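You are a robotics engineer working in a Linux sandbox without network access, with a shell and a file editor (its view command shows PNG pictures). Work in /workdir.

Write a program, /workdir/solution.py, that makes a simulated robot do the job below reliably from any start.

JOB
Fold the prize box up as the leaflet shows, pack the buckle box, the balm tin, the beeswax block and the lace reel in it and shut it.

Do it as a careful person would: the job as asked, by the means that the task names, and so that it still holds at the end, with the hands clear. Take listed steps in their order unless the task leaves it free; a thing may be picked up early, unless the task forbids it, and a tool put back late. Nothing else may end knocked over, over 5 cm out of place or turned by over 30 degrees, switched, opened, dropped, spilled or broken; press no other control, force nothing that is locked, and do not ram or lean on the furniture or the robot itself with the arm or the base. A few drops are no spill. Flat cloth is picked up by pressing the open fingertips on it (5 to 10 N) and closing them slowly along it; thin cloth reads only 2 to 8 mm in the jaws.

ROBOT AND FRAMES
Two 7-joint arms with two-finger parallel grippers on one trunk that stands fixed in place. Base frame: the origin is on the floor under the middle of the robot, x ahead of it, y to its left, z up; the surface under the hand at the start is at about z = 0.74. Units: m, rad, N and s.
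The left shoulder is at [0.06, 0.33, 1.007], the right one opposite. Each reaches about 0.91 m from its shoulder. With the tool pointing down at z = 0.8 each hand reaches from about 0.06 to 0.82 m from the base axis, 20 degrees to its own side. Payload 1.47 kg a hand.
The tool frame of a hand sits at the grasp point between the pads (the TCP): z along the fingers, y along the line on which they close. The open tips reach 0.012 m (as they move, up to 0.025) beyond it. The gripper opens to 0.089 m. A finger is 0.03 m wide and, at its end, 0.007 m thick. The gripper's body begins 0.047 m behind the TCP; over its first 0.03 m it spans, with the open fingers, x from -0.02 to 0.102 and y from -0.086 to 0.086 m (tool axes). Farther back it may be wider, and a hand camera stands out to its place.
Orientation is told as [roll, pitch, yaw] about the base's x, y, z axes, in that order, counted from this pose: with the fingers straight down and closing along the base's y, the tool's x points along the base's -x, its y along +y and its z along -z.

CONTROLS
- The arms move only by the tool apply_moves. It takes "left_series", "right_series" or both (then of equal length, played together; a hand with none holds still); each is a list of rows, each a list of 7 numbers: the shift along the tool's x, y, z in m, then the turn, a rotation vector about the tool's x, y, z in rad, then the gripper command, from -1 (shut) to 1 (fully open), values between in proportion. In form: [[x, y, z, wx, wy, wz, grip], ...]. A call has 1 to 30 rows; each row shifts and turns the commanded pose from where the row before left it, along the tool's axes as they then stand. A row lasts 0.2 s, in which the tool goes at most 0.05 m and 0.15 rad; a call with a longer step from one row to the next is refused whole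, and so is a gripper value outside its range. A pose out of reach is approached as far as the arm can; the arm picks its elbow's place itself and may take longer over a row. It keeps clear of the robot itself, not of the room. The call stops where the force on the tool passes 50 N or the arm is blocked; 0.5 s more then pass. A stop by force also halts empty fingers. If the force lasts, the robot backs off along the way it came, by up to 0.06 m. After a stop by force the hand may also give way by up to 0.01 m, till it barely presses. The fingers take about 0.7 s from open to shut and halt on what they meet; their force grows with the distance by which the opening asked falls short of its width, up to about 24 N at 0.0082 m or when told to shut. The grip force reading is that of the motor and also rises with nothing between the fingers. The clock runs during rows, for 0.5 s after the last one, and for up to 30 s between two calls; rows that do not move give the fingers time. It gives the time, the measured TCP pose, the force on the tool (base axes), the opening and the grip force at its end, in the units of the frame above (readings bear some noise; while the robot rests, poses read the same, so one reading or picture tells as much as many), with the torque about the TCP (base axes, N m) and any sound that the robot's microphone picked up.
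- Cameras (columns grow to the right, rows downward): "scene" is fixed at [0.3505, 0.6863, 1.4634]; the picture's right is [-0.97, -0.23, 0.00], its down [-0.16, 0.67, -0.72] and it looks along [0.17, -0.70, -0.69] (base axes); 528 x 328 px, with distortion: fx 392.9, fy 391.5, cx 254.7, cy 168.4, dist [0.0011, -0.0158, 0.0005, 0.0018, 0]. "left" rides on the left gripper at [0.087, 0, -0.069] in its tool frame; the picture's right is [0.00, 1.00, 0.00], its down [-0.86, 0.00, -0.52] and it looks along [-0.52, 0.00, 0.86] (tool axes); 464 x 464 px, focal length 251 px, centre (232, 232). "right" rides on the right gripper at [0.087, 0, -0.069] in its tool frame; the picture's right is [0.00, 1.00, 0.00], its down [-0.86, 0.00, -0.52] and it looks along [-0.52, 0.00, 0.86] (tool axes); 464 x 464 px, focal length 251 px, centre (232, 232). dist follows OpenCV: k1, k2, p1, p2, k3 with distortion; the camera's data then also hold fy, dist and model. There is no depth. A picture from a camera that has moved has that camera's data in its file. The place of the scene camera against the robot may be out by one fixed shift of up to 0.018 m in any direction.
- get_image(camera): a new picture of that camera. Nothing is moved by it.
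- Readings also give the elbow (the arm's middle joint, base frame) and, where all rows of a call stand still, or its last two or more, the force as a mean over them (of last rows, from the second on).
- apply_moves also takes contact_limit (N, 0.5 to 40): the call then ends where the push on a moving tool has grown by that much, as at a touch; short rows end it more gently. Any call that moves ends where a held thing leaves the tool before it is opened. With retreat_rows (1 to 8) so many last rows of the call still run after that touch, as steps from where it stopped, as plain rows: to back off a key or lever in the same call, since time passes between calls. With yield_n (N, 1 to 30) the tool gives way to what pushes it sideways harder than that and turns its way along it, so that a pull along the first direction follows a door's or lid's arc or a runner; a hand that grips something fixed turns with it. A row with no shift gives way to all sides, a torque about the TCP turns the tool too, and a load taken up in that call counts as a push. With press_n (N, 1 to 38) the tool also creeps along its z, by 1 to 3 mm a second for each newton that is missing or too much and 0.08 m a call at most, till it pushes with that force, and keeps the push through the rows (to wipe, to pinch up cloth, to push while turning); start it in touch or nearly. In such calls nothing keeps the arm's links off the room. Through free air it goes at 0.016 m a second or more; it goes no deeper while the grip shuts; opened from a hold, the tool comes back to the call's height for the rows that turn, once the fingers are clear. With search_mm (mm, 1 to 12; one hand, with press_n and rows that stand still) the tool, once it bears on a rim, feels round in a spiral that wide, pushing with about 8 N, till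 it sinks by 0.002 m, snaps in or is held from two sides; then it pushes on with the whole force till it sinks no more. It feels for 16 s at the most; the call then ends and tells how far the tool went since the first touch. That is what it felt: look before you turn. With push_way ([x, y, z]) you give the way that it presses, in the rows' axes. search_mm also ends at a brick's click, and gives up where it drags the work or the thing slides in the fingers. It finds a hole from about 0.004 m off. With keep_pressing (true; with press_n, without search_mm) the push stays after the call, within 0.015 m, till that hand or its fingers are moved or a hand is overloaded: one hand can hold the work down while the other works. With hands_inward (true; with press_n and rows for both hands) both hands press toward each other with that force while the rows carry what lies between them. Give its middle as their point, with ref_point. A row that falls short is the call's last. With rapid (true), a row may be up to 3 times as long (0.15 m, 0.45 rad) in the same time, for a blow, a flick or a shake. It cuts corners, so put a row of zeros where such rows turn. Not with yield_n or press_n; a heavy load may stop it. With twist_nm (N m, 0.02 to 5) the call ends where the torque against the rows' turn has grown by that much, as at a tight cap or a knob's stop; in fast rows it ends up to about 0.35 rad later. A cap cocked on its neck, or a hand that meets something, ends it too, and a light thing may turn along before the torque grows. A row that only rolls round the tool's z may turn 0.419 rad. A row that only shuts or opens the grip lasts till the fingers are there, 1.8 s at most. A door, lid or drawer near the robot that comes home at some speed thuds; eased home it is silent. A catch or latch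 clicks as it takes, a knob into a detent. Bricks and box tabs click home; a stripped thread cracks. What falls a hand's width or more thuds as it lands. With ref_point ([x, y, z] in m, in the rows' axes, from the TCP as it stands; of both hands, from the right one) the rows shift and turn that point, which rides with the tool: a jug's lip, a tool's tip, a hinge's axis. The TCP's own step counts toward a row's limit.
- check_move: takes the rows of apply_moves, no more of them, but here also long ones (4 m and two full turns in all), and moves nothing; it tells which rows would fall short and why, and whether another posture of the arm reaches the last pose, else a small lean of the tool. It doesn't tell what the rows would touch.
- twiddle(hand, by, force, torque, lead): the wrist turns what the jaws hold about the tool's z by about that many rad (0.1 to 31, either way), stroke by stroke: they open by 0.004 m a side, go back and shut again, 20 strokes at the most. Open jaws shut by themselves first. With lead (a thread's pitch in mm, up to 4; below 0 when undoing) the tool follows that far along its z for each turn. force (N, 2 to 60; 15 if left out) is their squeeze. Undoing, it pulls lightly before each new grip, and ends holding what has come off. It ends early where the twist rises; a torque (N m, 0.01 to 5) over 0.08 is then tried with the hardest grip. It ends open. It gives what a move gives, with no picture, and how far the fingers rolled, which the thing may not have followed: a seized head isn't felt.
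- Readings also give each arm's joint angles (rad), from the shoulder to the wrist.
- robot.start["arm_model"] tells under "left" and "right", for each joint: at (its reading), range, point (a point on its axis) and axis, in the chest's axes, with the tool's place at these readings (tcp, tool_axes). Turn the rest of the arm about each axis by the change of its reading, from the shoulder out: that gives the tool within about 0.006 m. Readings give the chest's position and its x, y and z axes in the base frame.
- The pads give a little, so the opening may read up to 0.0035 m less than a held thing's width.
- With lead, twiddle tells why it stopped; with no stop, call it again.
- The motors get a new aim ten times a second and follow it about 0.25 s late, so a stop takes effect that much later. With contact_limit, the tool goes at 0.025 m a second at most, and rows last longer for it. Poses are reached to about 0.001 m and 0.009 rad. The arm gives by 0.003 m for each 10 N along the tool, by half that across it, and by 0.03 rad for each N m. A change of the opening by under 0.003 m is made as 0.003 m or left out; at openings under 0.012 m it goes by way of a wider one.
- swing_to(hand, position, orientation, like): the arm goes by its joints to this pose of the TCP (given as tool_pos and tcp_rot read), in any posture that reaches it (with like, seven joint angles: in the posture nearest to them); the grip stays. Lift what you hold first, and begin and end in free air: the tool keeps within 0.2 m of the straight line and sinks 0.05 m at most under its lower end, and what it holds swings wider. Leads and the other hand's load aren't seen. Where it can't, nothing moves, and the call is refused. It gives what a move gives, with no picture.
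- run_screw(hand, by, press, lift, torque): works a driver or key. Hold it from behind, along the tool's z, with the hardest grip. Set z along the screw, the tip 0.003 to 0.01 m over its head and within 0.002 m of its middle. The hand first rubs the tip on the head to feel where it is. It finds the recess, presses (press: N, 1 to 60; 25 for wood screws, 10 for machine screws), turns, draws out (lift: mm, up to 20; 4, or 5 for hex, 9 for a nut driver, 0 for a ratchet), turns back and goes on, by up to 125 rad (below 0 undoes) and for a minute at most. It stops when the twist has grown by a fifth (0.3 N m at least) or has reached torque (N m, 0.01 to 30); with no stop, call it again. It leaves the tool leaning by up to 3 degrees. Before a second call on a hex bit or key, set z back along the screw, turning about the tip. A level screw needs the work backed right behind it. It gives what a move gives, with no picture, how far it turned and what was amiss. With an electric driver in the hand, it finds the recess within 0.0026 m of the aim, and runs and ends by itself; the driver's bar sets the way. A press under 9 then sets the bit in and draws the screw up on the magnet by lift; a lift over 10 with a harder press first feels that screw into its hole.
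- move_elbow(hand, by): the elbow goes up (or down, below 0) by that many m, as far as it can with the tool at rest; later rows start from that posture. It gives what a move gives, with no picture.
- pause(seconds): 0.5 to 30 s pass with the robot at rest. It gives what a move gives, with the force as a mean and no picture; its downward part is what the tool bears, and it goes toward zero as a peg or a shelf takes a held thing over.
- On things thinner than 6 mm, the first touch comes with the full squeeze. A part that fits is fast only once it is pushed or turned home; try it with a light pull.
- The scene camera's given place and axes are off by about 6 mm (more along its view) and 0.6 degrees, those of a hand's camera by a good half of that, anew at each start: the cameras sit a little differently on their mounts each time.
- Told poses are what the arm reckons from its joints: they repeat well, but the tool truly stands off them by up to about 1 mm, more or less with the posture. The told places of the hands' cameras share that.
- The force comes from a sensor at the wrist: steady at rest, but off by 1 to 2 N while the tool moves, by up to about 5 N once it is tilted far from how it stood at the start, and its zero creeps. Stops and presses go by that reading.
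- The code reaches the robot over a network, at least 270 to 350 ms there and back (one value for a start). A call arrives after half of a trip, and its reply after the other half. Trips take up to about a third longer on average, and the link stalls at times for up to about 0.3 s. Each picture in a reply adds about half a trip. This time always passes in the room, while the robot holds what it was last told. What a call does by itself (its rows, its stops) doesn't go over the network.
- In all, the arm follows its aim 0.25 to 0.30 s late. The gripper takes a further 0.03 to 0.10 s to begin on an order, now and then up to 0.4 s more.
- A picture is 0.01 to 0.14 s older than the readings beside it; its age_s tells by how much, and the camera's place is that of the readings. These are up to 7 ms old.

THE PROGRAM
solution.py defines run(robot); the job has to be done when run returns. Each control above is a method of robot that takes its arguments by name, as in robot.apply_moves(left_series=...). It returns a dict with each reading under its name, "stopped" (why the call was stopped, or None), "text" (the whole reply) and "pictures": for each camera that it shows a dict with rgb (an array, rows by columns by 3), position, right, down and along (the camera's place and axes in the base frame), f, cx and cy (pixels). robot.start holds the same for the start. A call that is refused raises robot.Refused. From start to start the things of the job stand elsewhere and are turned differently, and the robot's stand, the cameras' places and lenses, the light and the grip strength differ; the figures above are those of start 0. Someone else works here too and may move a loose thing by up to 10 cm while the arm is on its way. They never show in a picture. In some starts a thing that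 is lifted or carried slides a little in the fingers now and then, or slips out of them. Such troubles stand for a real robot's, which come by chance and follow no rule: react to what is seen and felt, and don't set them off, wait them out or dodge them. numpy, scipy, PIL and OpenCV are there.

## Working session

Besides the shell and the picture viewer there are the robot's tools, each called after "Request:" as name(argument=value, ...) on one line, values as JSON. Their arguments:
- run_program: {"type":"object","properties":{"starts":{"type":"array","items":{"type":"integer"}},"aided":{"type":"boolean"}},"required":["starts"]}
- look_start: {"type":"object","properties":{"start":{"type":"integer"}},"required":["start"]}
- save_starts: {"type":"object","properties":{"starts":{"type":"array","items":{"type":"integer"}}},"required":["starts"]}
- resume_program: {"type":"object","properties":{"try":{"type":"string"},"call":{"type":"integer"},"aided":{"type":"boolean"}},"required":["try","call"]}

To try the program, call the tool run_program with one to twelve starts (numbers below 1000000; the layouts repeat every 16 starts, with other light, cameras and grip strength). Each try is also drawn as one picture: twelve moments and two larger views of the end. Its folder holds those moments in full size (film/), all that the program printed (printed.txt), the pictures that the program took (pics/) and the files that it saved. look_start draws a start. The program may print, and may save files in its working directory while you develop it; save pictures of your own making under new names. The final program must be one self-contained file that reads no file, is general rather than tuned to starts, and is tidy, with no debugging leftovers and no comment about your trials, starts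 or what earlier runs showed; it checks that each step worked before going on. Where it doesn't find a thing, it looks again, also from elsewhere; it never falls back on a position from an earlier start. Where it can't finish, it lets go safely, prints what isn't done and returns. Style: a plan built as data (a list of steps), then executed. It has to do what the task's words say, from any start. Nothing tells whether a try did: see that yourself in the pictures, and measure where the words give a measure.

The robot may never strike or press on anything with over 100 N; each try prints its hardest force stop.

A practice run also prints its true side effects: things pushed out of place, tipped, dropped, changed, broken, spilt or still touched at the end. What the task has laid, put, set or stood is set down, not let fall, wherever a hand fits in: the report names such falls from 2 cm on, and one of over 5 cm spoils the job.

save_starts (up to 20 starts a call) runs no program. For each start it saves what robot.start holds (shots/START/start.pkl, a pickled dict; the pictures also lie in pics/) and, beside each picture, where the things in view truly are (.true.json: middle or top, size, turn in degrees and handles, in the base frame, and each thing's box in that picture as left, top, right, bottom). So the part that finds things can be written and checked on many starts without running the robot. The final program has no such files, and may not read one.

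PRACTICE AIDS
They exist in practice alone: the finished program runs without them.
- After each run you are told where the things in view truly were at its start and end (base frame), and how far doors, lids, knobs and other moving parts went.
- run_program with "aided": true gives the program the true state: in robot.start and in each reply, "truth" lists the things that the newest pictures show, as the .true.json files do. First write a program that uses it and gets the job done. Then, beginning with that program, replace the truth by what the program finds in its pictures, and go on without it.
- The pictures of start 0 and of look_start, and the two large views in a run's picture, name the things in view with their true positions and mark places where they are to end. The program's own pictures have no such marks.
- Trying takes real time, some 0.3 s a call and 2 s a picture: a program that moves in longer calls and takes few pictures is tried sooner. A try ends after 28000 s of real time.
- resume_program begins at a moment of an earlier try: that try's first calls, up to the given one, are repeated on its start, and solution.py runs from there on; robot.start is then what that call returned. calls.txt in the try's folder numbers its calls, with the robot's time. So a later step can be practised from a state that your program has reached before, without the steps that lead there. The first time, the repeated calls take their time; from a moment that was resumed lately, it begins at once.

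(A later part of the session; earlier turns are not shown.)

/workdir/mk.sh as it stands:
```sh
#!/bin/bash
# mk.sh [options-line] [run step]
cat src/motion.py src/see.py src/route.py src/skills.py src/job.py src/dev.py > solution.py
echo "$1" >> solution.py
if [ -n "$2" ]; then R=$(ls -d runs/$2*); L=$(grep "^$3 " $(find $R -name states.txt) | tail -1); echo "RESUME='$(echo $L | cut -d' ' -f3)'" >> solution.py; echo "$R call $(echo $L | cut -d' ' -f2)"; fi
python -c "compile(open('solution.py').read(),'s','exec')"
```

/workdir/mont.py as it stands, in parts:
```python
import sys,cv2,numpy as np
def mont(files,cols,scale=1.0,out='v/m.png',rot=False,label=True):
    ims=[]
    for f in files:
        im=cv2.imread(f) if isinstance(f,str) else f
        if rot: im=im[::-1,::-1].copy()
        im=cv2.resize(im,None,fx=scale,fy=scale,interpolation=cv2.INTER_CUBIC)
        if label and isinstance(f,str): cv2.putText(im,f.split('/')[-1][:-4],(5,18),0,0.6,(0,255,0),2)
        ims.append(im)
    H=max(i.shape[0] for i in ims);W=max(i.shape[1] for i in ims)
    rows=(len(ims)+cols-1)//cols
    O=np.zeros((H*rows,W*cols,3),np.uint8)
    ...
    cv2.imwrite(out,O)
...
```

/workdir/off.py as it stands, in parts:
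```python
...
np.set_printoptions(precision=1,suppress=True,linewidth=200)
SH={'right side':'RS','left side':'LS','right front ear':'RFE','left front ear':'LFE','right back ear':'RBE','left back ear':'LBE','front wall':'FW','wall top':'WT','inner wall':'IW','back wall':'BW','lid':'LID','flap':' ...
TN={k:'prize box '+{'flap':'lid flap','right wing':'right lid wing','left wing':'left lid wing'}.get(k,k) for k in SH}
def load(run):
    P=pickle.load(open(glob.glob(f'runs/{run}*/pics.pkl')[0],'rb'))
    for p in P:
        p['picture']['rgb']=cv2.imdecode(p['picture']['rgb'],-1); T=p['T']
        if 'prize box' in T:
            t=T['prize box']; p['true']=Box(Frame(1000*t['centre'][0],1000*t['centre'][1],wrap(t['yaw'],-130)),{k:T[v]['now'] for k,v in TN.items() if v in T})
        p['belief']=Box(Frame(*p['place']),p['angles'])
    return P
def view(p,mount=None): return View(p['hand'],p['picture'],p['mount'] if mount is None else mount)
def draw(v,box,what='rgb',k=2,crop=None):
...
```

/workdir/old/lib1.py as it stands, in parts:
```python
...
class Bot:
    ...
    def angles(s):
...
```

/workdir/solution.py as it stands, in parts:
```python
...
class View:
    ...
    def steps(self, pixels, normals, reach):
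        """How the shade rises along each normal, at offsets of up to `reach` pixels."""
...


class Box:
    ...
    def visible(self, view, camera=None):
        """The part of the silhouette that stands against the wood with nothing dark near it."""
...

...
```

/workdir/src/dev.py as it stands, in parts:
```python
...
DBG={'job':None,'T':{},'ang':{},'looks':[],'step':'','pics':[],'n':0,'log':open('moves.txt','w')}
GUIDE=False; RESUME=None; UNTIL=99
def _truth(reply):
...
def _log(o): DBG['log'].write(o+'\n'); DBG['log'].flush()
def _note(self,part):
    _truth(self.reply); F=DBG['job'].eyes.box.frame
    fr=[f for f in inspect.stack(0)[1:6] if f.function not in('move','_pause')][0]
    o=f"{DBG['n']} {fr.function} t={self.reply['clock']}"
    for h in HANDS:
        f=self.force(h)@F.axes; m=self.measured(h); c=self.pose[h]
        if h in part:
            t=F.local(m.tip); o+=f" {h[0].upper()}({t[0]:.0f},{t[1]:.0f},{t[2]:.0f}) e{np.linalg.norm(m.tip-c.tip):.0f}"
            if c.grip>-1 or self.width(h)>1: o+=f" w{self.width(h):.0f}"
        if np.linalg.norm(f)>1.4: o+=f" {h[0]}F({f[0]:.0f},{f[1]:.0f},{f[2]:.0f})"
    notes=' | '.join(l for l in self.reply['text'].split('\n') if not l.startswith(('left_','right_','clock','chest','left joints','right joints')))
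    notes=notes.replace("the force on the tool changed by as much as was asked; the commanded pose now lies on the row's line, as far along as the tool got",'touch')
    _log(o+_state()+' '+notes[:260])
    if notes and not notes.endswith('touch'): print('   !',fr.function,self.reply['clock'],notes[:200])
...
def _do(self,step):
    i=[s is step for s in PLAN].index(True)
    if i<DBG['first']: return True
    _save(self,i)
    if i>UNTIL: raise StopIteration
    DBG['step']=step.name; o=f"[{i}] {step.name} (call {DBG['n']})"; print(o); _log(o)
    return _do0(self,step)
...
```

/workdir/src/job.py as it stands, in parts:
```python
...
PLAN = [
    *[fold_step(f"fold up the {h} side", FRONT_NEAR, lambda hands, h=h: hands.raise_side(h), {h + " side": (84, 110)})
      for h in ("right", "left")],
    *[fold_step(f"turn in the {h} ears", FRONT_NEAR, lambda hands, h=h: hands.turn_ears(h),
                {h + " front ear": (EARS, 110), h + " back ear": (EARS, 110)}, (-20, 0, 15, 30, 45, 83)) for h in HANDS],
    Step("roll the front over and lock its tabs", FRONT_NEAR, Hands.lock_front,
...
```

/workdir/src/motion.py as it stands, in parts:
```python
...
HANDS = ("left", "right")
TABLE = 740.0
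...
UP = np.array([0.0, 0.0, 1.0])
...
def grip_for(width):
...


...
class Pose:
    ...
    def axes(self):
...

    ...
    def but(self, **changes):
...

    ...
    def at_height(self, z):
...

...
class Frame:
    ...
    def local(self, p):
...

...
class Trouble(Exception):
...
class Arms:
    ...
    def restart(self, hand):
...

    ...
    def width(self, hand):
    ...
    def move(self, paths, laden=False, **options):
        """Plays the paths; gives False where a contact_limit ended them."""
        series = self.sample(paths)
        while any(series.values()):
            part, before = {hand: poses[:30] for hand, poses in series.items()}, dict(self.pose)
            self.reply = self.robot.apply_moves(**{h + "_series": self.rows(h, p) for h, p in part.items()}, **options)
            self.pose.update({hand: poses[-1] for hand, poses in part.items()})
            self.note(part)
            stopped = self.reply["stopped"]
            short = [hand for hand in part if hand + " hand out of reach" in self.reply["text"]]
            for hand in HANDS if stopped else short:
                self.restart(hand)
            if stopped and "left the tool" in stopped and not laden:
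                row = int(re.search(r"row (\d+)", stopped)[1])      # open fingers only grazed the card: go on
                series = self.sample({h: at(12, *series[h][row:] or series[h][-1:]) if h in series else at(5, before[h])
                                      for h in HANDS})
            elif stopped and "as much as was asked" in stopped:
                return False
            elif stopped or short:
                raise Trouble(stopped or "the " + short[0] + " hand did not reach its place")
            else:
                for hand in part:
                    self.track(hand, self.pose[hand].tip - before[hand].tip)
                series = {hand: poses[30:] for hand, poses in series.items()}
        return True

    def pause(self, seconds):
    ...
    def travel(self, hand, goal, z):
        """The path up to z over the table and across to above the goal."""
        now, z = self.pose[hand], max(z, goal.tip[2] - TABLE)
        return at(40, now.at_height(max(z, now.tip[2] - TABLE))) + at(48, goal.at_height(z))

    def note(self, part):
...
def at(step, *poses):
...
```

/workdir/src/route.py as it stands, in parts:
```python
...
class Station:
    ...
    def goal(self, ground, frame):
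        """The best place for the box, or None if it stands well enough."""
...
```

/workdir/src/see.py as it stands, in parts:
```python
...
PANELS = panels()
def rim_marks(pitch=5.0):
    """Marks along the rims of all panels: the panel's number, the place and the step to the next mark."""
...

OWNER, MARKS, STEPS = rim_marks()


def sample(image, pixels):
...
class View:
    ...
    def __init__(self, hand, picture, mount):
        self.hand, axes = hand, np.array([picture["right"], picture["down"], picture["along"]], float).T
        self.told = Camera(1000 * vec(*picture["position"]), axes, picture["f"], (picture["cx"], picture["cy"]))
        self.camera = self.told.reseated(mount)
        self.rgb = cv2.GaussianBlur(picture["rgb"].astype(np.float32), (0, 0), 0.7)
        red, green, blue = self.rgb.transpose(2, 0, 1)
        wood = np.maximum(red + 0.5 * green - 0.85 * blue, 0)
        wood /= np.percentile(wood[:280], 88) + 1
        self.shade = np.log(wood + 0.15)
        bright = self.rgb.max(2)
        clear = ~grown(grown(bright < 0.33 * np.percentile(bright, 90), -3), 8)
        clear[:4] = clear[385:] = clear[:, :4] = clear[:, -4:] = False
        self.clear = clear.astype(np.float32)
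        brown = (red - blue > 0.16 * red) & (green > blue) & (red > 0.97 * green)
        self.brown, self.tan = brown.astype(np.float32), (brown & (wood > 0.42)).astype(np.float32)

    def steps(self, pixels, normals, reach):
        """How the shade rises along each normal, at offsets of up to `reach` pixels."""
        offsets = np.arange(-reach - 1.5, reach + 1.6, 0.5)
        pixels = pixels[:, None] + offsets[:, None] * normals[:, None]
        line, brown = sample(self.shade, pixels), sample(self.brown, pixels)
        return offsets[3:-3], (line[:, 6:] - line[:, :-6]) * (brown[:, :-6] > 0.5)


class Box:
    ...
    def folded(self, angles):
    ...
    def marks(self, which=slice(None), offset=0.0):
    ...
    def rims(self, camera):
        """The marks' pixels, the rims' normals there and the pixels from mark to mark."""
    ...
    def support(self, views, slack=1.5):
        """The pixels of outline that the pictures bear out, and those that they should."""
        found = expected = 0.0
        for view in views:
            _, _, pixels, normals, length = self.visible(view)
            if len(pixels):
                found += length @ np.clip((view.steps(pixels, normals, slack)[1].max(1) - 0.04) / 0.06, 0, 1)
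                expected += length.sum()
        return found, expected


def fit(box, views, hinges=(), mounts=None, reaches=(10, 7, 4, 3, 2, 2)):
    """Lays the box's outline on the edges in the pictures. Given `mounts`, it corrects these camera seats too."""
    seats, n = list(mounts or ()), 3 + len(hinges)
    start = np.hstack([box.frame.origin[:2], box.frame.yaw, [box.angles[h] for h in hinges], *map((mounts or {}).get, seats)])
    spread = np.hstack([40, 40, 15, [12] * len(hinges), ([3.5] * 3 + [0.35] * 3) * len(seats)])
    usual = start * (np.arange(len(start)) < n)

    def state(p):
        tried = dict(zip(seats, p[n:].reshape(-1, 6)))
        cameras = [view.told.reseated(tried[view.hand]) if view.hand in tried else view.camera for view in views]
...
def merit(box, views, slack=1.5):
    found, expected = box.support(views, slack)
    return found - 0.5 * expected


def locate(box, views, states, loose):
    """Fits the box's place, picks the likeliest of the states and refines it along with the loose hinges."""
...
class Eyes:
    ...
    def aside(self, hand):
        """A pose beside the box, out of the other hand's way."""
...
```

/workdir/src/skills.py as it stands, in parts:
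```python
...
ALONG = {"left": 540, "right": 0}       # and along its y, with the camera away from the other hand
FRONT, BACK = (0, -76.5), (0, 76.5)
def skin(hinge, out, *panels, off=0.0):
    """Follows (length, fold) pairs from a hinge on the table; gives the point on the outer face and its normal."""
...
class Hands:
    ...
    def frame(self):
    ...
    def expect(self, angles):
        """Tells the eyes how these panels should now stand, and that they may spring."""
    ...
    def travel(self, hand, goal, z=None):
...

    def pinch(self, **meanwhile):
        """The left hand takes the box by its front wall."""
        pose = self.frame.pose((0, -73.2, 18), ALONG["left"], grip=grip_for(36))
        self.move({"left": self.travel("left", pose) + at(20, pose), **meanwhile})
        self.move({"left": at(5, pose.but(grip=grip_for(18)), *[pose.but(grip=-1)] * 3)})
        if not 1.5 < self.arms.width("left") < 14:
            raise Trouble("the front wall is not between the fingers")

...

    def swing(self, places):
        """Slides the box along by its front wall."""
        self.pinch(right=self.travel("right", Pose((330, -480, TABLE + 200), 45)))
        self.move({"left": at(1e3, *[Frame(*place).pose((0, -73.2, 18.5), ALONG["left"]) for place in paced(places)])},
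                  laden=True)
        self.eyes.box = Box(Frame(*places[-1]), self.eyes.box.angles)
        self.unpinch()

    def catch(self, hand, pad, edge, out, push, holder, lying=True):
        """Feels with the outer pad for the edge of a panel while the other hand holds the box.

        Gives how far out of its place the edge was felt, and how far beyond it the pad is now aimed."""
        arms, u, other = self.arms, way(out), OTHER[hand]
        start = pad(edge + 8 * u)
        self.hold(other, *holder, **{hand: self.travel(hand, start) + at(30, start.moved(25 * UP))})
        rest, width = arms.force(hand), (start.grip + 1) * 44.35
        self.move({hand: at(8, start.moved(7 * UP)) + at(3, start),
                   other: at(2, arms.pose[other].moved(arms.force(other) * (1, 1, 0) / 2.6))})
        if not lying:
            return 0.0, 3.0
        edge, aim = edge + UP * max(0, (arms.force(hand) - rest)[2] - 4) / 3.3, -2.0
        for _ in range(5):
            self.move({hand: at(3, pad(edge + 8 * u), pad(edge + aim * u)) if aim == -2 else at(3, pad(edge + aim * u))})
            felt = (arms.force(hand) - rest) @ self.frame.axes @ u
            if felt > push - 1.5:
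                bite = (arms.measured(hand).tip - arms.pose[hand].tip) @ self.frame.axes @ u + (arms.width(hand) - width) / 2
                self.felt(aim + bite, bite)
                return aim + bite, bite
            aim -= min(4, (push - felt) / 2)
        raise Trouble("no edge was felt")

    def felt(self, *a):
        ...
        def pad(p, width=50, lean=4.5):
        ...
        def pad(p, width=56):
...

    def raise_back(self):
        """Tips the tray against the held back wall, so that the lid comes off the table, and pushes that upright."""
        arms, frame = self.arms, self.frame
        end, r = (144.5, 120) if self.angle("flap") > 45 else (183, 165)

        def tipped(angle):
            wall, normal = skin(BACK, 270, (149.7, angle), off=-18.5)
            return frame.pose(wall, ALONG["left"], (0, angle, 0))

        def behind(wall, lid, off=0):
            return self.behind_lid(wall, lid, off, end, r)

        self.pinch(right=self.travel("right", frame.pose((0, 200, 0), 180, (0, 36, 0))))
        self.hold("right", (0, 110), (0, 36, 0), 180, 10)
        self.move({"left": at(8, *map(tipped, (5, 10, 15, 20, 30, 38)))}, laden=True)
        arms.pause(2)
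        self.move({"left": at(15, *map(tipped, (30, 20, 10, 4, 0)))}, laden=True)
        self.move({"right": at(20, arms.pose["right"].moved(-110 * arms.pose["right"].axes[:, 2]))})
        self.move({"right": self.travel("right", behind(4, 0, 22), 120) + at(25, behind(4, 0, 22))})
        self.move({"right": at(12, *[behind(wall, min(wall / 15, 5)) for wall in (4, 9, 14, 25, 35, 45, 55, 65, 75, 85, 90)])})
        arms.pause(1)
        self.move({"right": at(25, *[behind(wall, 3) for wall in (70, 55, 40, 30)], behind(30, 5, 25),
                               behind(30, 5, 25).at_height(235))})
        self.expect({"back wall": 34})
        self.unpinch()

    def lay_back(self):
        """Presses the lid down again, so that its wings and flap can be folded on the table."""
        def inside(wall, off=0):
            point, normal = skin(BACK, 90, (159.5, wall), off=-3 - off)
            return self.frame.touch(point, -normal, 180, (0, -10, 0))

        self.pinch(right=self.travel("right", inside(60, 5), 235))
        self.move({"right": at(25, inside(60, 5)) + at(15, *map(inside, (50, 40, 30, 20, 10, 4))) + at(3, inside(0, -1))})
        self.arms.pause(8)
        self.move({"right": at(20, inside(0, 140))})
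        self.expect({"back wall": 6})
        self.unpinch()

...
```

```bash
cd /workdir; python - <<'E'
import re
s=open('src/see.py').read()
s=s.replace('''        """How the shade rises along each normal, at offsets of up to `reach` pixels."""
        offsets = np.arange(-reach - 1.5, reach + 1.6, 0.5)
        pixels = pixels[:, None] + offsets[:, None] * normals[:, None]
        line, brown = sample(self.shade, pixels), sample(self.brown, pixels)
        return offsets[3:-3], (line[:, 6:] - line[:, :-6]) * (brown[:, :-6] > 0.5)
''','''        """How the shade rises along each normal, at offsets of up to `reach` pixels; the outermost step counts."""
        offsets = np.arange(-reach - 1.5, reach + 12.6, 0.5)
        pixels = pixels[:, None] + offsets[:, None] * normals[:, None]
        line, brown = sample(self.shade, pixels), sample(self.brown, pixels)
        rise = (line[:, 6:] - line[:, :-6]) * (brown[:, :-6] > 0.5)
        beyond = np.lib.stride_tricks.sliding_window_view(rise[:, 10:], 13, axis=1).max(2)
        return offsets[3:-25], np.minimum(rise[:, :-22], 0.2) - np.maximum(beyond - 0.05, 0)
''')
open('src/see.py','w').write(s)
E
cat > t6.py <<'E'
exec(open('off.py').read())
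names=[s.name for s in PLAN]
for run in sys.argv[1:]:
  for d in sorted(glob.glob(f'runs/{run}*')):
    P=load(d[5:]); print(d)
    for p in P:
        if 'look' not in p['by'][:3] or 'true' not in p: continue
        v=[view(p)]; t=p['true']; step=PLAN[names.index(p['step'])]
        states=step.states if 'bring' not in p['by'] else ()
        b=locate(p['belief'],v,states,p['loose']); s=b.support(v,2); c=t.frame.local(b.frame.origin)
        o=f"  {p['n']:3d} {p['step'][:22]:22s} s={s[0]/max(s[1],1):.2f}/{s[1]:.0f} err({c[0]:.1f},{c[1]:.1f},{b.frame.yaw-t.frame.yaw:.1f})"
        for k in SH:
            if abs(t.angles[k]-b.angles[k])>4 and k not in('wall top','inner wall'): o+=f" {SH[k]}={b.angles[k]:.0f}/{t.angles[k]:.0f}"
        print(o)
E
python t6.py 049_start1
```

```text
runs/049_start16
   14 fold up the right side s=0.83/1011 err(-1.0,3.8,-0.3)
   22 fold up the right side s=0.84/1164 err(-0.6,4.4,0.4)
   48 fold up the right side s=0.84/1307 err(-0.2,2.2,0.2)
   71 fold up the left side  s=0.87/1551 err(-0.7,1.4,-0.1)
   83 turn in the left ears  s=0.84/1274 err(-1.2,1.6,-0.2)
   96 turn in the right ears s=0.89/1115 err(-1.5,1.5,-0.3)
  136 roll the front over an s=0.98/1271 err(-1.3,1.0,0.3)
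  142 raise the back wall    s=0.99/1264 err(-2.5,-2.1,-0.1)
  160 raise the back wall    s=0.83/1034 err(-2.1,-2.6,-0.7)
  168 lay the lid back       s=0.80/1271 err(-2.4,-1.9,-0.4)
  174 fold up the right wing s=0.79/1260 err(-1.1,0.3,-0.4)
  187 fold up the right wing s=0.80/1243 err(-0.7,0.6,-0.1) RW=100/1
  200 fold up the right wing s=0.78/1261 err(-1.7,0.6,-0.2) RW=15/1
  226 fold up the right wing s=0.88/1228 err(-0.7,1.4,-0.3)
  251 fold up the left wing  s=0.94/1197 err(-0.8,1.0,0.2)
  257 fold up the flap       s=0.97/1196 err(-2.6,-2.6,-0.5)
  279 fold up the flap       s=0.97/1231 err(-2.2,-2.5,-0.6)
  295 raise the lid          s=0.97/1092 err(-1.9,-2.3,-0.6)
  307 pack the buckle box    s=0.97/1116 err(-2.2,-2.4,-0.5)
runs/049_start17
   15 fold up the right side s=0.79/998 err(-0.3,0.0,-0.3)
   45 fold up the right side s=0.81/1380 err(-0.2,0.4,-0.2)
   68 fold up the left side  s=0.84/1652 err(-1.9,-0.2,-0.6) LFE=-27/-32
   81 turn in the left ears  s=0.84/1345 err(-2.3,-0.0,-0.5)
   94 turn in the right ears s=0.85/1087 err(-1.3,-0.4,0.4) RFE=47/81 RBE=48/82
  103 turn in the right ears s=0.86/1106 err(-1.0,-0.6,0.3) LFE=89/84
  147 roll the front over an s=0.99/1260 err(-0.6,-0.7,0.0)
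  153 raise the back wall    s=0.98/1194 err(-0.0,-2.0,0.1)
  171 raise the back wall    s=0.85/905 err(0.6,-2.0,-0.0)
  179 lay the lid back       s=0.80/1176 err(-0.0,-2.2,0.2)
  185 fold up the right wing s=0.81/1247 err(-0.3,-1.5,-0.1)
  212 fold up the right wing s=0.86/1248 err(-0.7,-0.6,-0.1)
  225 fold up the left wing  s=0.85/1257 err(-0.7,-1.6,-0.3) LW=10/0
  251 fold up the left wing  s=0.96/1193 err(-1.4,-0.6,-0.5)
  257 fold up the flap       s=0.95/1208 err(0.7,-2.5,-0.0)
  280 fold up the flap       s=0.97/1220 err(0.6,-1.5,-0.1)
  297 raise the lid          s=0.89/1063 err(0.3,-2.0,-0.1) BW=13/5 LID=0/30 RW=87/93
  313 raise the lid          s=0.96/1140 err(0.7,-2.0,-0.1)
  329 raise the lid          s=0.97/1139 err(-0.1,-1.6,-0.3)
  345 raise the lid          s=0.97/1129 err(0.7,-2.3,-0.2)
  362 raise the lid          s=0.97/1135 err(-0.1,-2.4,-0.2)
```

```bash
cd /workdir; cat > t5.py <<'E'
exec(open('off.py').read())
ims=[]
for run,ns in (('049_start16',(187,226)),('049_start17',(94,))):
  for p in load(run):
    if p['n'] in ns:
        for what in ('rgb','shade'):
            im=draw(view(p),None,what,2); ims.append(im[0:600])
mont(ims,2,0.9)
E
python t5.py
```

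```text
(no output)
```

View /workdir/v/m.png

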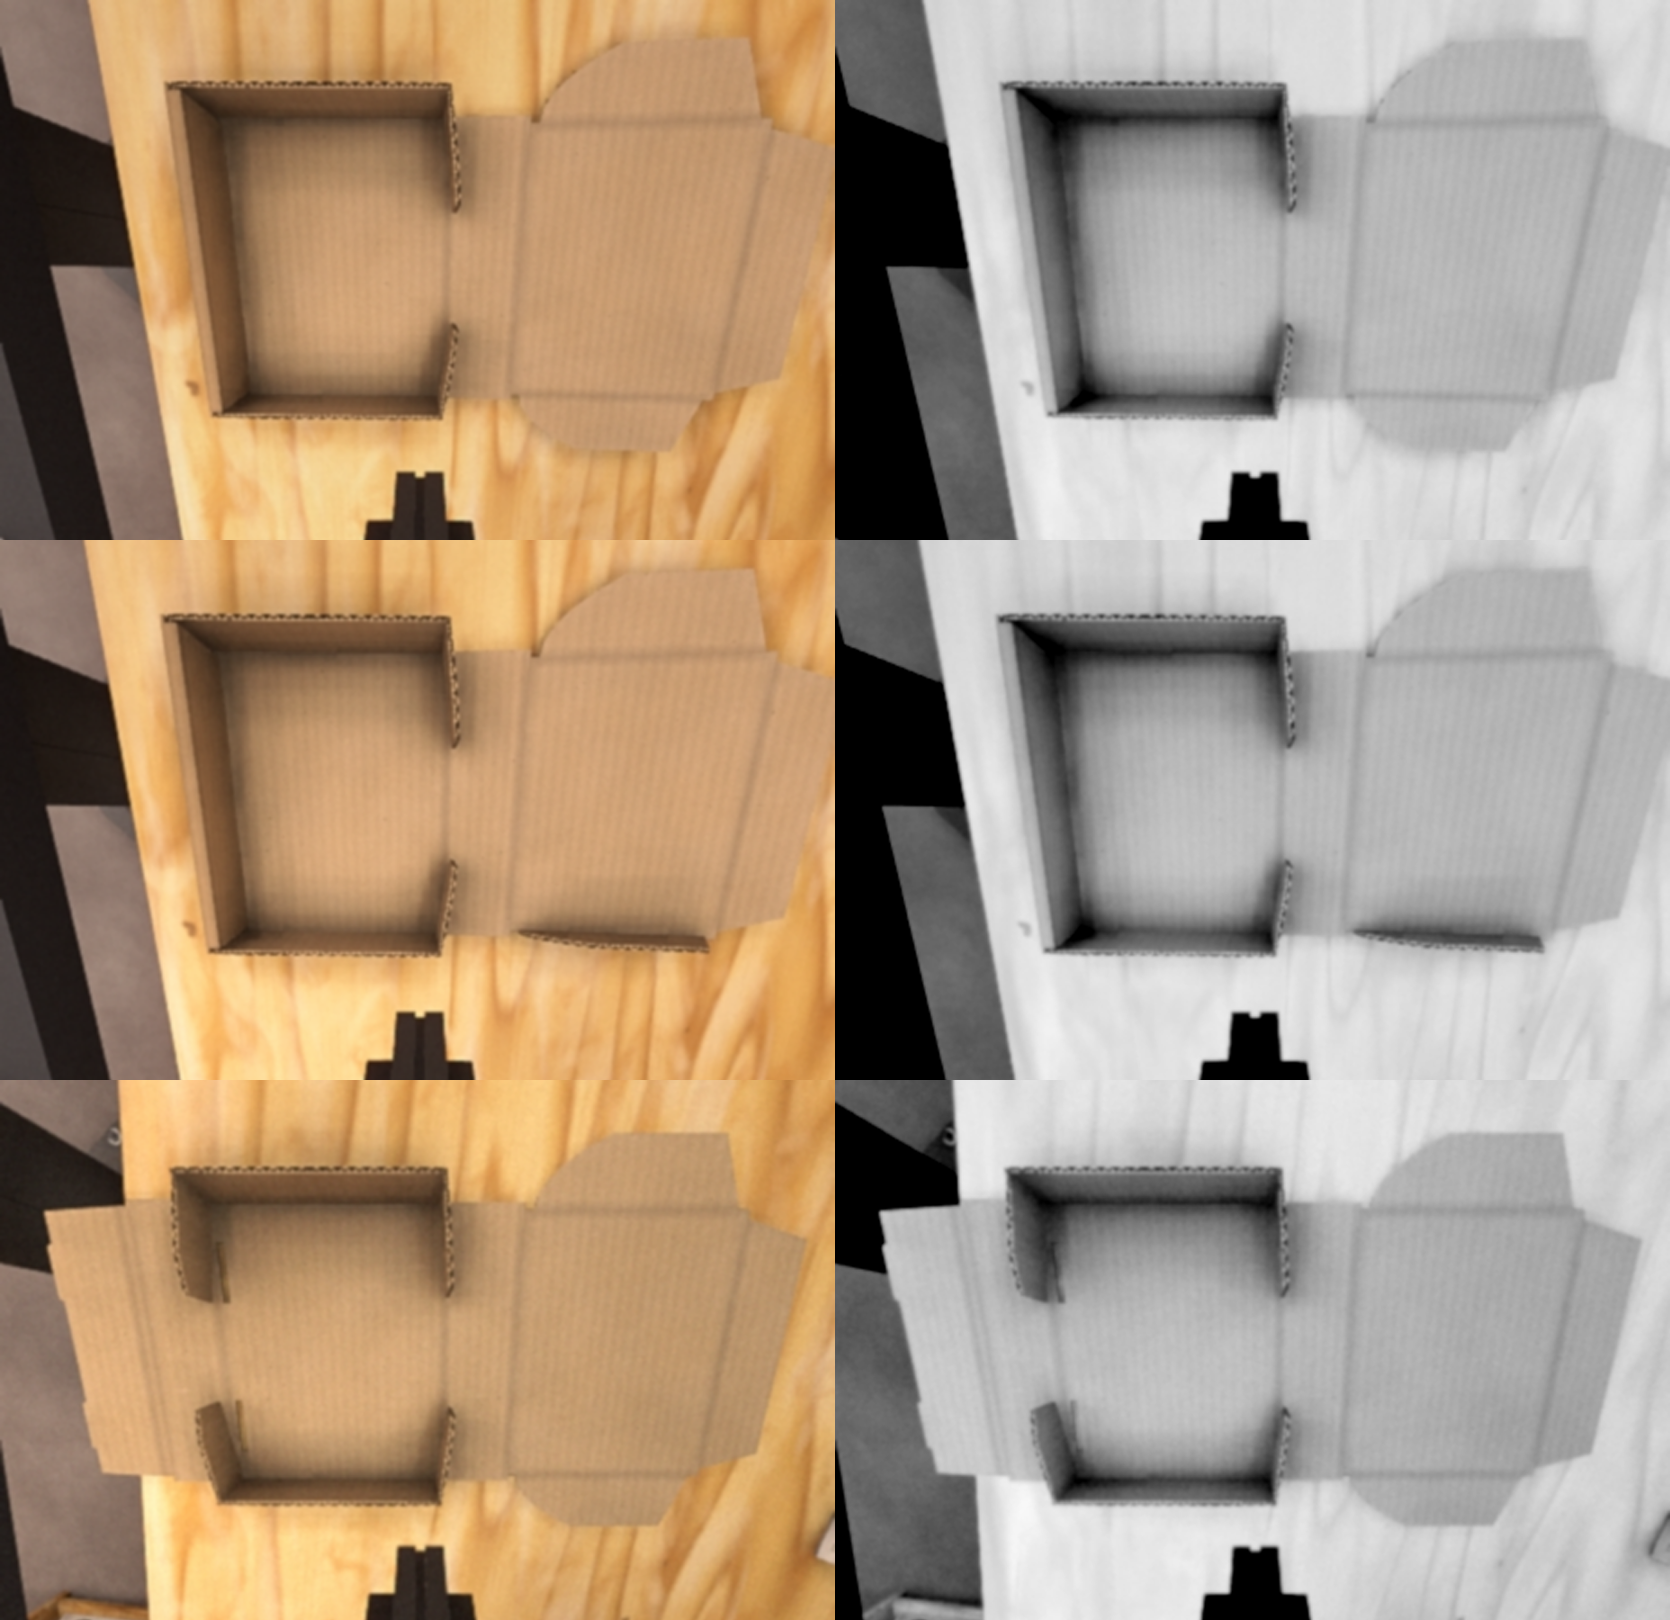

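```bash
cd /workdir; python - <<'E'
s=open('src/see.py').read()
s=s.replace('''        bright = self.rgb.max(2)
''','''        self.groove = cv2.dilate(cv2.morphologyEx(self.shade, cv2.MORPH_BLACKHAT, np.ones((5, 5))), np.ones((3, 3)))
        bright = self.rgb.max(2)
''')
s=s.replace('''        return found, expected


def fit(''','''        return found, expected

    def flutes(self, view):
        """By how many pixels the standing panels' dark cut edges are seen, rather than missed."""
        marks, (pixels, _, length) = self.marks(), self.rims(view.camera)
        rays = marks - view.camera.position
        edge_on = abs((rays * self.axes[OWNER, :, 2]).sum(1)) < 0.7 * np.linalg.norm(rays, axis=1)
        counts = length * edge_on * CUT * (marks[:, 2] > TABLE + 24) * sample(view.clear, pixels)
        return counts @ np.clip((sample(view.groove, pixels) - 0.09) / 0.05, -1, 1)


def fit(''')
s=s.replace('''OWNER, MARKS, STEPS = rim_marks()
''','''OWNER, MARKS, STEPS = rim_marks()
CUT = np.array([name.endswith(("side", "ear", "wing", "flap")) for name in PANELS])[OWNER]
''')
s=s.replace('''    return found - 0.5 * expected
''','''    return found - 0.5 * expected + 0.5 * sum(map(box.flutes, views))
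''')
open('src/see.py','w').write(s)
s=open('src/job.py').read()
s=s.replace("(-20, 0, 15, 30, 45, 83)","range(-30, 100, 6)")
open('src/job.py','w').write(s)
E
python t6.py 049_start1 | grep -E "=.*/.*=|runs"; cat > t5.py <<'E'
exec(open('off.py').read())
for run,ns,k in (('049_start16',(187,226),'right wing'),('049_start17',(94,),'right back ear'),('049_start17',(94,),'right front ear'),('049_start17',(280,),'flap'),('049_start17',(45,),'right side')):
  for p in load(run):
    if p['n'] in ns:
        v=view(p); b=fit(p['true'],[v]); m0=merit(b,[v],2); f0=b.flutes(v)
        print(run,p['n'],k,round(b.angles[k]),' '.join(f"{a}:{merit(b.folded({k:a}),[v],2)-m0:.0f}" for a in range(0,121,6)))
E
python t5.py
```

```text
runs/049_start16
  187 fold up the right wing s=0.80/1244 err(-0.7,0.6,-0.2) RW=15/1
  200 fold up the right wing s=0.78/1261 err(-1.7,0.6,-0.2) RW=15/1
runs/049_start17
   68 fold up the left side  s=0.84/1652 err(-1.9,-0.2,-0.6) LFE=-28/-32
   94 turn in the right ears s=0.86/1097 err(-1.2,-0.4,0.4) RBE=78/82
  103 turn in the right ears s=0.86/1106 err(-1.0,-0.6,0.3) LFE=89/84
  225 fold up the left wing  s=0.85/1257 err(-0.7,-1.6,-0.3) LW=10/0
  297 raise the lid          s=0.91/1047 err(0.3,-2.1,-0.1) BW=10/5 LID=0/30 RW=85/93 LW=99/94
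049_start16 187 right wing 1 0:-1 6:0 12:3 18:3 24:-13 30:-12 36:-11 42:-18 48:-28 54:-35 60:-57 66:-90 72:-86 78:-84 84:-81 90:-76 96:-50 102:-52 108:-85 114:-82 120:-84
049_start16 226 right wing 93 0:-85 6:-85 12:-85 18:-86 24:-86 30:-86 36:-86 42:-84 48:-83 54:-80 60:-100 66:-131 72:-125 78:-116 84:-40 90:8 96:-14 102:-41 108:-122 114:-139 120:-143
049_start17 94 right back ear 82 0:-79 6:-76 12:-75 18:-65 24:-53 30:-47 36:-45 42:-42 48:-36 54:-35 60:-32 66:-30 72:-27 78:-6 84:-9 90:-13 96:-19 102:-18 108:-18 114:-17 120:-17
049_start17 94 right front ear 81 0:-55 6:-48 12:-47 18:-48 24:-44 30:-27 36:-21 42:-20 48:-20 54:-15 60:-14 66:-10 72:-8 78:-6 84:-6 90:-7 96:-7 102:-6 108:-3 114:0 120:3
049_start17 280 flap 73 0:-56 6:-51 12:-41 18:-42 24:-42 30:-42 36:-43 42:-46 48:-43 54:-46 60:-53 66:-8 72:7 78:-75 84:-206 90:-220 96:-219 102:-209 108:-170 114:-122 120:-180
049_start17 45 right side 93 0:-190 6:-189 12:-180 18:-182 24:-183 30:-197 36:-213 42:-224 48:-226 54:-252 60:-253 66:-303 72:-328 78:-320 84:-298 90:-34 96:-37 102:-243 108:-336 114:-390 120:-394
```

```bash
cd /workdir; python - <<'E'
s=open('src/job.py').read()
s=s.replace("range(-30, 100, 6)","range(-30, 91, 6)")
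open('src/job.py','w').write(s)

s=open('src/motion.py').read()
s=s.replace('''            for hand in HANDS if stopped else short:
                self.restart(hand)
''','''            for hand in HANDS if stopped or short else ():
                self.restart(hand)
''')
s=s.replace('''        """The path up to z over the table and across to above the goal."""
        now, z = self.pose[hand], max(z, goal.tip[2] - TABLE)
        return at(40, now.at_height(max(z, now.tip[2] - TABLE))) + at(48, goal.at_height(z))
''','''        """The path to above the goal that keeps at least z over the table."""
        return at(48, *[pose.at_height(max(z, pose.tip[2] - TABLE)) for pose in (self.pose[hand], goal)])
''')
open('src/motion.py','w').write(s)

s=open('src/skills.py').read()
a=s.index('    def pinch(self'); b=s.index('    def swing(self')
s=s[:a]+'''    def pinch(self, hand, heading, **meanwhile):
        """Takes the box by its front wall."""
        pose = self.frame.pose((0, -73.2, 18), heading, grip=grip_for(36))
        self.move({hand: self.travel(hand, pose) + at(20, pose), **meanwhile})
        self.move({hand: at(5, pose.but(grip=grip_for(18)), *[pose.but(grip=-1)] * 3)})
        if not 1.5 < self.arms.width(hand) < 14:
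            raise Trouble("the front wall is not between the fingers")

    def unpinch(self, hand):
        pose = self.arms.pose[hand].but(grip=grip_for(36))
        self.move({hand: at(5, pose, pose, pose) + at(25, pose.at_height(75))})

'''+s[b:]
s=s.replace('self.pinch(right=','self.pinch("left", ALONG["left"], right=').replace('self.unpinch()','self.unpinch("left")')
a=s.index('    def raise_back(self'); b=s.index('    def lay_back(self')
s=s[:a]+'''    def raise_back(self):
        """Stands the tray on its back wall, which bends that upright, and sets it down again."""
        def tipped(angle):
            point, _ = skin(BACK, 270, (149.7, angle), off=-18.5)
            return self.frame.pose(point - min(2, angle / 5) * UP, 180, (0, angle, 0))

        self.pinch("right", 180, left=self.travel("left", self.eyes.aside("left")))
        for a in ((5,10,15,20),(30,45),(60,75),(88,)):
            self.move({"right": at(15, *map(tipped, a))}, laden=True)
        self.arms.pause(2)
        self.move({"right": at(25, *map(tipped, (75, 60, 45, 30, 20, 10))) + at(8, tipped(4), tipped(0))}, laden=True)
        self.expect({"back wall": 34})
        self.unpinch("right")

'''+s[b:]
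s=s.replace('''        if not lying:
            return 0.0, 3.0
        edge, aim''','''        edge, aim''')
s=s.replace('''        for _ in range(5):
            self.move({hand: at(3, pad(edge + 8 * u), pad(edge + aim * u))''','''        for tries in range(5):
            self.move({hand: at(3, pad(edge + 8 * u), pad(edge + aim * u))''')
s=s.replace("if felt > push - 1.5:","if felt > push - 1.5 - tries:")
s=s.replace('''        raise Trouble("no edge was felt")
''','''        if lying:
            raise Trouble("no edge was felt")
        return 0.0, 3.0
''')
open('src/skills.py','w').write(s)

s=open('src/dev.py').read()
s=s.replace('''            if c.grip>-1 or''','''            if JOINTS or abs(self.reply[h+'_joint angles'][0])>2.2: o+=' q'+','.join(f'{v:.0f}' for v in np.degrees(self.reply[h+'_joint angles']))
            if c.grip>-1 or''').replace("GUIDE=False;","JOINTS=False; GUIDE=False;")
s=s.replace('''DBG['step']=step.name; o=f"[{i}] {step.name} (call {DBG['n']})"; print(o); _log(o)''','''DBG['step']=step.name; o=f"[{i}] {step.name} (call {DBG['n']})"; print(o); _log(o+''.join(' q'+','.join(f'{v:.0f}' for v in np.degrees(self.arms.reply[h+'_joint angles'])) for h in HANDS))''')
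open('src/dev.py','w').write(s)
E
bash mk.sh "GUIDE=True; JOINTS=True; UNTIL=15" 049_start17 10
```

```text
runs/049_start17 call 280
```

Request:
resume_program(try="049_start17", call=280, aided=true)

```text
start 17: the program ran to its end; ended at 825 s after 41 calls; force stops 0; side effects: none; picture: runs/050_start17/film.png
truly, at the start (base frame, m): prize box middle [0.475, -0.101, 0.741], turned -73.0 degrees; buckle box middle [0.593, 0.257, 0.762], turned -73.0 degrees; prize box inside top [0.477, -0.1, 0.743], turned -73.0 degrees; balm tin middle [0.488, 0.224, 0.762], turned -73.0 degrees; beeswax block middle [0.518, 0.129, 0.761], turned -73.0 degrees; lace reel middle [0.623, 0.162, 0.762], turned -73.0 degrees; prize box front wall middle [0.378, -0.131, 0.741], turned to -0.0 degrees (shut 90.0, open 0.0); prize box wall top middle [0.352, -0.139, 0.741], turned to -0.0 degrees (shut 90.0, open 0.0); prize box right side middle [0.51, -0.212, 0.741], turned to 0.0 degrees (shut 90.0, open 0.0); prize box inner wall middle [0.326, -0.147, 0.741], turned to -0.0 degrees (shut 90.0, open 0.0); prize box right front ear middle [0.412, -0.242, 0.741], turned to -0.0 degrees (shut 90.0, open 0.0); prize box left side middle [0.441, 0.01, 0.741], turned to 0.0 degrees (shut 90.0, open 0.0); prize box back wall middle [0.572, -0.071, 0.741], turned to -0.0 degrees (shut 90.0, open 0.0); prize box left front ear middle [0.343, -0.021, 0.741], turned to -0.0 degrees (shut 90.0, open 0.0); prize box right back ear middle [0.606, -0.182, 0.741], turned to 0.0 degrees (shut 90.0, open 0.0); prize box left back ear middle [0.537, 0.04, 0.741], turned to 0.0 degrees (shut 90.0, open 0.0)
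truly, at the end (base frame, m): prize box middle [0.445, -0.104, 0.741], turned 180.0 degrees; balm tin middle [0.487, -0.127, 0.762], turned 16.0 degrees; beeswax block middle [0.518, 0.129, 0.761], turned -73.0 degrees; lace reel middle [0.623, 0.162, 0.762], turned -73.0 degrees; prize box lid flap middle [0.445, -0.332, 0.87], turned to 72.8 degrees (shut 90.0, open 0.0); prize box wall top middle [0.445, -0.03, 0.791], turned to 89.3 degrees (shut 90.0, open 0.0); prize box left side middle [0.536, -0.104, 0.766], turned to 89.7 degrees (shut 90.0, open 0.0); prize box left back ear middle [0.509, -0.179, 0.766], turned to 85.4 degrees (shut 90.0, open 0.0); prize box front wall middle [0.445, -0.027, 0.766], turned to 89.4 degrees (shut 90.0, open 0.0); prize box back wall middle [0.445, -0.2, 0.756], turned to 35.1 degrees (shut 90.0, open 0.0); prize box right back ear middle [0.381, -0.179, 0.766], turned to 85.3 degrees (shut 90.0, open 0.0); prize box left lid wing middle [0.53, -0.271, 0.828], turned to 94.1 degrees (shut 90.0, open 0.0); prize box right side middle [0.353, -0.104, 0.766], turned to 89.8 degrees (shut 90.0, open 0.0); prize box lid middle [0.445, -0.279, 0.81], turned to -0.5 degrees (shut 90.0, open 0.0); prize box right lid wing middle [0.359, -0.271, 0.828], turned to 93.1 degrees (shut 90.0, open 0.0); small prize board middle [0.56, 0.194, 0.746], turned -73.0 degrees
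truly, parts that move: prize box front wall turns from 90 (shut) to 0 (open) degrees: -0 at the start, -0 to 90.6 on the way, 89.4 at the end; prize box wall top turns from 90 (shut) to 0 (open) degrees: -0 at the start, -0.6 to 98 on the way, 89.3 at the end; prize box right side turns from 90 (shut) to 0 (open) degrees: 0 at the start, 0 to 155.4 on the way, 89.8 at the end; prize box inner wall turns from 90 (shut) to 0 (open) degrees: -0 at the start, -1.2 to 100.8 on the way, 89.9 at the end; prize box right front ear turns from 90 (shut) to 0 (open) degrees: -0 at the start, -61.1 to 142.3 on the way, 89.6 at the end; prize box left side turns from 90 (shut) to 0 (open) degrees: 0 at the start, 0 to 154.6 on the way, 89.7 at the end; prize box back wall turns from 90 (shut) to 0 (open) degrees: -0 at the start, -0 to 87.1 on the way, 35.1 at the end; prize box left front ear turns from 90 (shut) to 0 (open) degrees: -0 at the start, -58.6 to 148.4 on the way, 89.6 at the end
[10] raise the lid (call 280)
  look 291 t=763 [ 442. -110. -180.] s=0.86/1099 err(-0.2,6.9,0.4) RS=90/90 LS=90/90 RFE=90/90 LFE=90/90 RBE=85/85 LBE=85/85 FW=90/89 WT=90/89 IW=90/90 BW=34/35 FL=73/73 RW=94/93 LW=91/94 GUIDED
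[11] pack the buckle box (call 291)
  look 303 t=788 [ 442. -110. -180.] s=0.87/1065 err(0.5,6.8,0.3) BW=38/35 RW=100/93 LW=96/94 GUIDED
[12] pack the balm tin (call 303)
   ! set_down 805.3 left hand out of reach, approached as far as the arm can: row 14 (row 14: joint 1 at its end (1 is at the shoulder); short by 0.006 m and 0.035 rad)
pack the balm tin: the left hand did not reach its place
   ! go 812.5 left hand out of reach, approached as far as the arm can: row 1 (row 1: joint 1 at its end (1 is at the shoulder); short by 0.041 m and 0.0 rad)
pack the balm tin: the left hand did not reach its place
   ! go 819.6 left hand out of reach, approached as far as the arm can: row 1 (row 1: joint 1 at its end (1 is at the shoulder); short by 0.021 m and 0.0 rad)
pack the balm tin: the left hand did not reach its place
   ! go 822.4 left hand out of reach, approached as far as the arm can: row 1 (row 1: joint 1 at its end (1 is at the shoulder); short by 0.018 m and 0.0 rad)
pack the balm tin: the left hand did not reach its place
   ! go 825.2 left hand out of reach, approached as far as the arm can: row 1 (row 1: joint 1 at its end (1 is at the shoulder); short by 0.014 m and 0.0 rad)
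pack the balm tin: the left hand did not reach its place
Not done: pack the balm tin; pack the beeswax block; pack the lace reel; shut the lid
```

```bash
cd /workdir; cut -c1-190 runs/050_start17/moves.txt | head -36
```

```text
[10] raise the lid (call 280) q37,-14,-18,131,-5,62,22 q22,-32,8,147,-3,54,31
281 pinch t=741.5 L(0,-310,201) e1 q37,-13,-18,131,-5,62,21 R(-1,-73,19) e1 q25,21,13,125,-8,36,44 w36 box(0,0) 0/0 RS=90 LS=90 RFE=90 LFE=90 RBE=85 LBE=85 FW=89 WT=90 IW=89 BW=8 RW=93 
282 pinch t=743.5 R(1,-73,18) e1 q26,20,13,125,-8,36,44 w10 rF(-0,0,4) box(1,-0) 0/0 
283 raise_back t=745.2 R(1,-58,66) e1 q6,9,26,136,28,28,7 w10 box(1,5) 0/19 BW=19 
284 raise_back t=747.2 R(-0,-18,118) e1 q-8,1,23,140,66,48,-36 w10 box(0,24) 0/44 RBE=86 BW=43 
285 raise_back t=749.4 R(-0,54,150) e2 q-22,13,11,138,71,81,-60 w10 rF(2,-0,8) box(0,59) 0/74 RBE=88 LBE=89 BW=74 
286 raise_back t=751.0 R(-1,89,152) e3 q-28,25,8,132,69,94,-67 w10 rF(-1,1,9) box(0,76) 1/87 BW=87 
287 raise_back t=753.8 rF(-1,1,9) box(0,76) 1/87 
288 raise_back t=757.9 R(-1,-73,19) e1 q25,20,13,125,-8,35,44 w10 box(1,-0) 0/0 RBE=85 LBE=85 BW=35 
289 unpinch t=760.4 R(-0,-73,75) e0 q24,14,15,123,-5,44,42 w36 box(1,-0) 0/0 
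290 go t=762.9 L(0,-310,200) e1 q37,-13,-18,131,-5,62,21 R(63,61,219) e1 q20,-32,10,147,-1,54,30 box(1,-0) 0/0 FL=73 LW=94 
  look 291 t=763 [ 442. -110. -180.] s=0.86/1099 err(-0.2,6.9,0.4) RS=90/90 LS=90/90 RFE=90/90 LFE=90/90 RBE=85/85 LBE=85/85 FW=90/89 WT=90/89 IW=90/90 BW=34/35 FL=73/73 RW=94/93 LW=91/94 GU
[11] pack the buckle box (call 291) q37,-13,-18,131,-5,62,21 q20,-32,10,147,-1,54,30
292 go t=766.5 L(-86,-370,149) e0 q33,-5,-25,136,-5,36,4 R(0,311,199) e1 q8,-15,-19,133,-6,62,-8 box(0,0) 0/0 
294 pack t=769.4 L(-151,-362,71) e1 q32,24,-26,110,14,48,15 w88 box(0,0) 0/0 
    felt 0.1 -0.5 1.4
296 pack t=771.4 L(-151,-363,37) e1 q30,28,-25,112,16,44,13 w88 box(0,0) 0/0 
297 pack t=773.5 L(-151,-362,12) e1 q29,31,-23,112,18,41,12 w88 box(0,0) 0/0 
298 pack t=775.6 L(-151,-362,12) e1 q29,31,-23,112,18,41,12 w65 box(0,0) 0/0 
299 set_down t=779.8 L(-35,-26,26) e1 q67,37,-27,99,21,48,121 w65 box(0,0) 0/0 
300 set_down t=782.0 L(-36,-26,8) e10 q67,39,-26,99,22,47,120 w65 box(-1,1) 0/0 stopped in row 7 (left hand): touch
301 set_down t=784.7 L(-35,-26,90) e1 q69,31,-29,98,18,56,123 w73 box(-1,0) 0/0 
302 go t=787.5 L(1,-310,199) e2 q62,-17,-41,131,-12,63,118 R(64,60,219) e1 q19,-33,11,147,-0,54,29 box(-1,0) 0/0 
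  look 303 t=788 [ 442. -110. -180.] s=0.87/1065 err(0.5,6.8,0.3) BW=38/35 RW=100/93 LW=96/94 GUIDED
[12] pack the balm tin (call 303) q62,-17,-41,131,-12,63,118 q19,-33,11,147,-0,54,29
304 go t=792.6 L(18,-343,149) e0 q70,-41,-55,151,-45,50,34 R(0,310,200) e1 q6,-16,-17,133,-5,62,-8 box(0,0) 0/0 
306 pack t=795.0 L(-45,-328,73) e1 q120,-23,-104,132,-32,47,23 w77 box(0,0) 0/0 
    felt -0.5 0.3 2.1
308 pack t=797.1 L(-43,-328,39) e1 q127,-27,-113,133,-38,43,28 w77 box(0,0) 0/0 
309 pack t=799.2 L(-44,-329,14) e1 q131,-30,-118,132,-43,41,30 w77 box(0,0) 0/0 
310 pack t=801.6 L(-44,-328,14) e1 q131,-30,-118,132,-43,41,30 w52 box(0,0) 0/0 
311 set_down t=805.3 L(-43,-2,71) e55 q175,-76,-92,86,-76,89,162 w51 lF(-1,1,-1) box(0,0) 0/0 left hand out of reach, approached as far as the arm can: row 14 (row 14: joint 1 at its end (1 
312 let_go t=808.4 L(-43,-1,31) e31 q175,-79,-96,88,-78,85,162 w51 box(0,1) 0/0 stopped in row 11 (left hand): touch
313 let_go t=811.4 L(-44,-2,90) e2 q175,-74,-92,86,-74,89,161 w68 R(0,310,200) e0 q6,-16,-17,133,-5,62,-8 box(-2,1) 0/0 
314 go t=812.5 L(-44,-3,91) e329 q175,-74,-92,85,-74,89,161 w68 R(0,311,200) e259 q6,-16,-17,133,-5,62,-8 box(-2,1) 0/0 left hand out of reach, approached as far as the arm can: row 1 (row 1
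315 let_go t=816.0 L(-44,-2,41) e41 q175,-77,-96,87,-76,85,162 box(-2,1) 0/0 stopped in row 13 (left hand): touch
```

```bash
cd /workdir; cat > t5.py <<'E'
exec(open('off.py').read())
np.set_printoptions(precision=2)
p=load('050_start17')[0]
v=view(p); b=p['true']
num,face,pix,nor,ln=b.visible(v)
k=(nor[:,0]<-0.8)&(pix[:,0]<150)
print(k.sum(), set(OWNER[num[k]]))
off=np.arange(-14,14,1.0)
line=sample(v.shade,pix[k][:,None]+off[:,None]*nor[k][:,None]); print(off); print(np.median(line,0))
o,r=v.steps(pix[k],nor[k],10); print(o[::2]); print(np.median(r,0)[::2])
b=p['belief']
for reaches in ((10,),(10,7),(10,7,4)):
    f=fit(b,[v],reaches=reaches); print(p['true'].frame.local(f.frame.origin))
f=locate(b,[v],PLAN[10].states,p['loose']); print(p['true'].frame.local(f.frame.origin))
E
python t5.py; grep -n "beyond" solution.py | head
```

```text
73 {np.int64(1), np.int64(2)}
[-14. -13. -12. -11. -10.  -9.  -8.  -7.  -6.  -5.  -4.  -3.  -2.  -1.   0.   1.   2.   3.   4.   5.   6.   7.   8.   9.  10.  11.  12.  13.]
[-0.14 -0.13 -0.12 -0.11 -0.12 -0.11 -0.08 -0.01  0.05  0.08  0.1   0.11  0.11  0.1   0.1   0.12  0.14  0.15  0.15  0.15  0.15  0.14  0.14  0.13  0.13  0.12  0.12  0.12]
[-10.  -9.  -8.  -7.  -6.  -5.  -4.  -3.  -2.  -1.   0.   1.   2.   3.   4.   5.   6.   7.   8.   9.  10.]
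[-0.02  0.06  0.13  0.16  0.13  0.07  0.03  0.   -0.01  0.    0.03  0.05  0.04  0.01 -0.   -0.01 -0.01 -0.01 -0.01 -0.01 -0.01]
[-0.57  5.08  0.  ]
[-0.49  6.34  0.  ]
[-0.42  6.71  0.  ]
[-0.18  6.89  0.  ]
12:TIP = 24.5                      # shut finger tips beyond the TCP
46:def tips_beyond(width):
47:    """How far open finger tips reach beyond shut ones."""
122:        return self.pose(p, heading, way(out) * lean, grip_for(width), by=(0, side * width / 2, tips_beyond(width)))
341:        beyond = np.lib.stride_tricks.sliding_window_view(rise[:, 10:], 13, axis=1).max(2)
342:        return offsets[3:-25], np.minimum(rise[:, :-22], 0.2) - np.maximum(beyond - 0.05, 0)
867:        Gives how far out of its place the edge was felt, and how far beyond it the pad is now aimed."""
1142:                                                 grip_for(opening), by=(0, 0, tips_beyond(width)))
```

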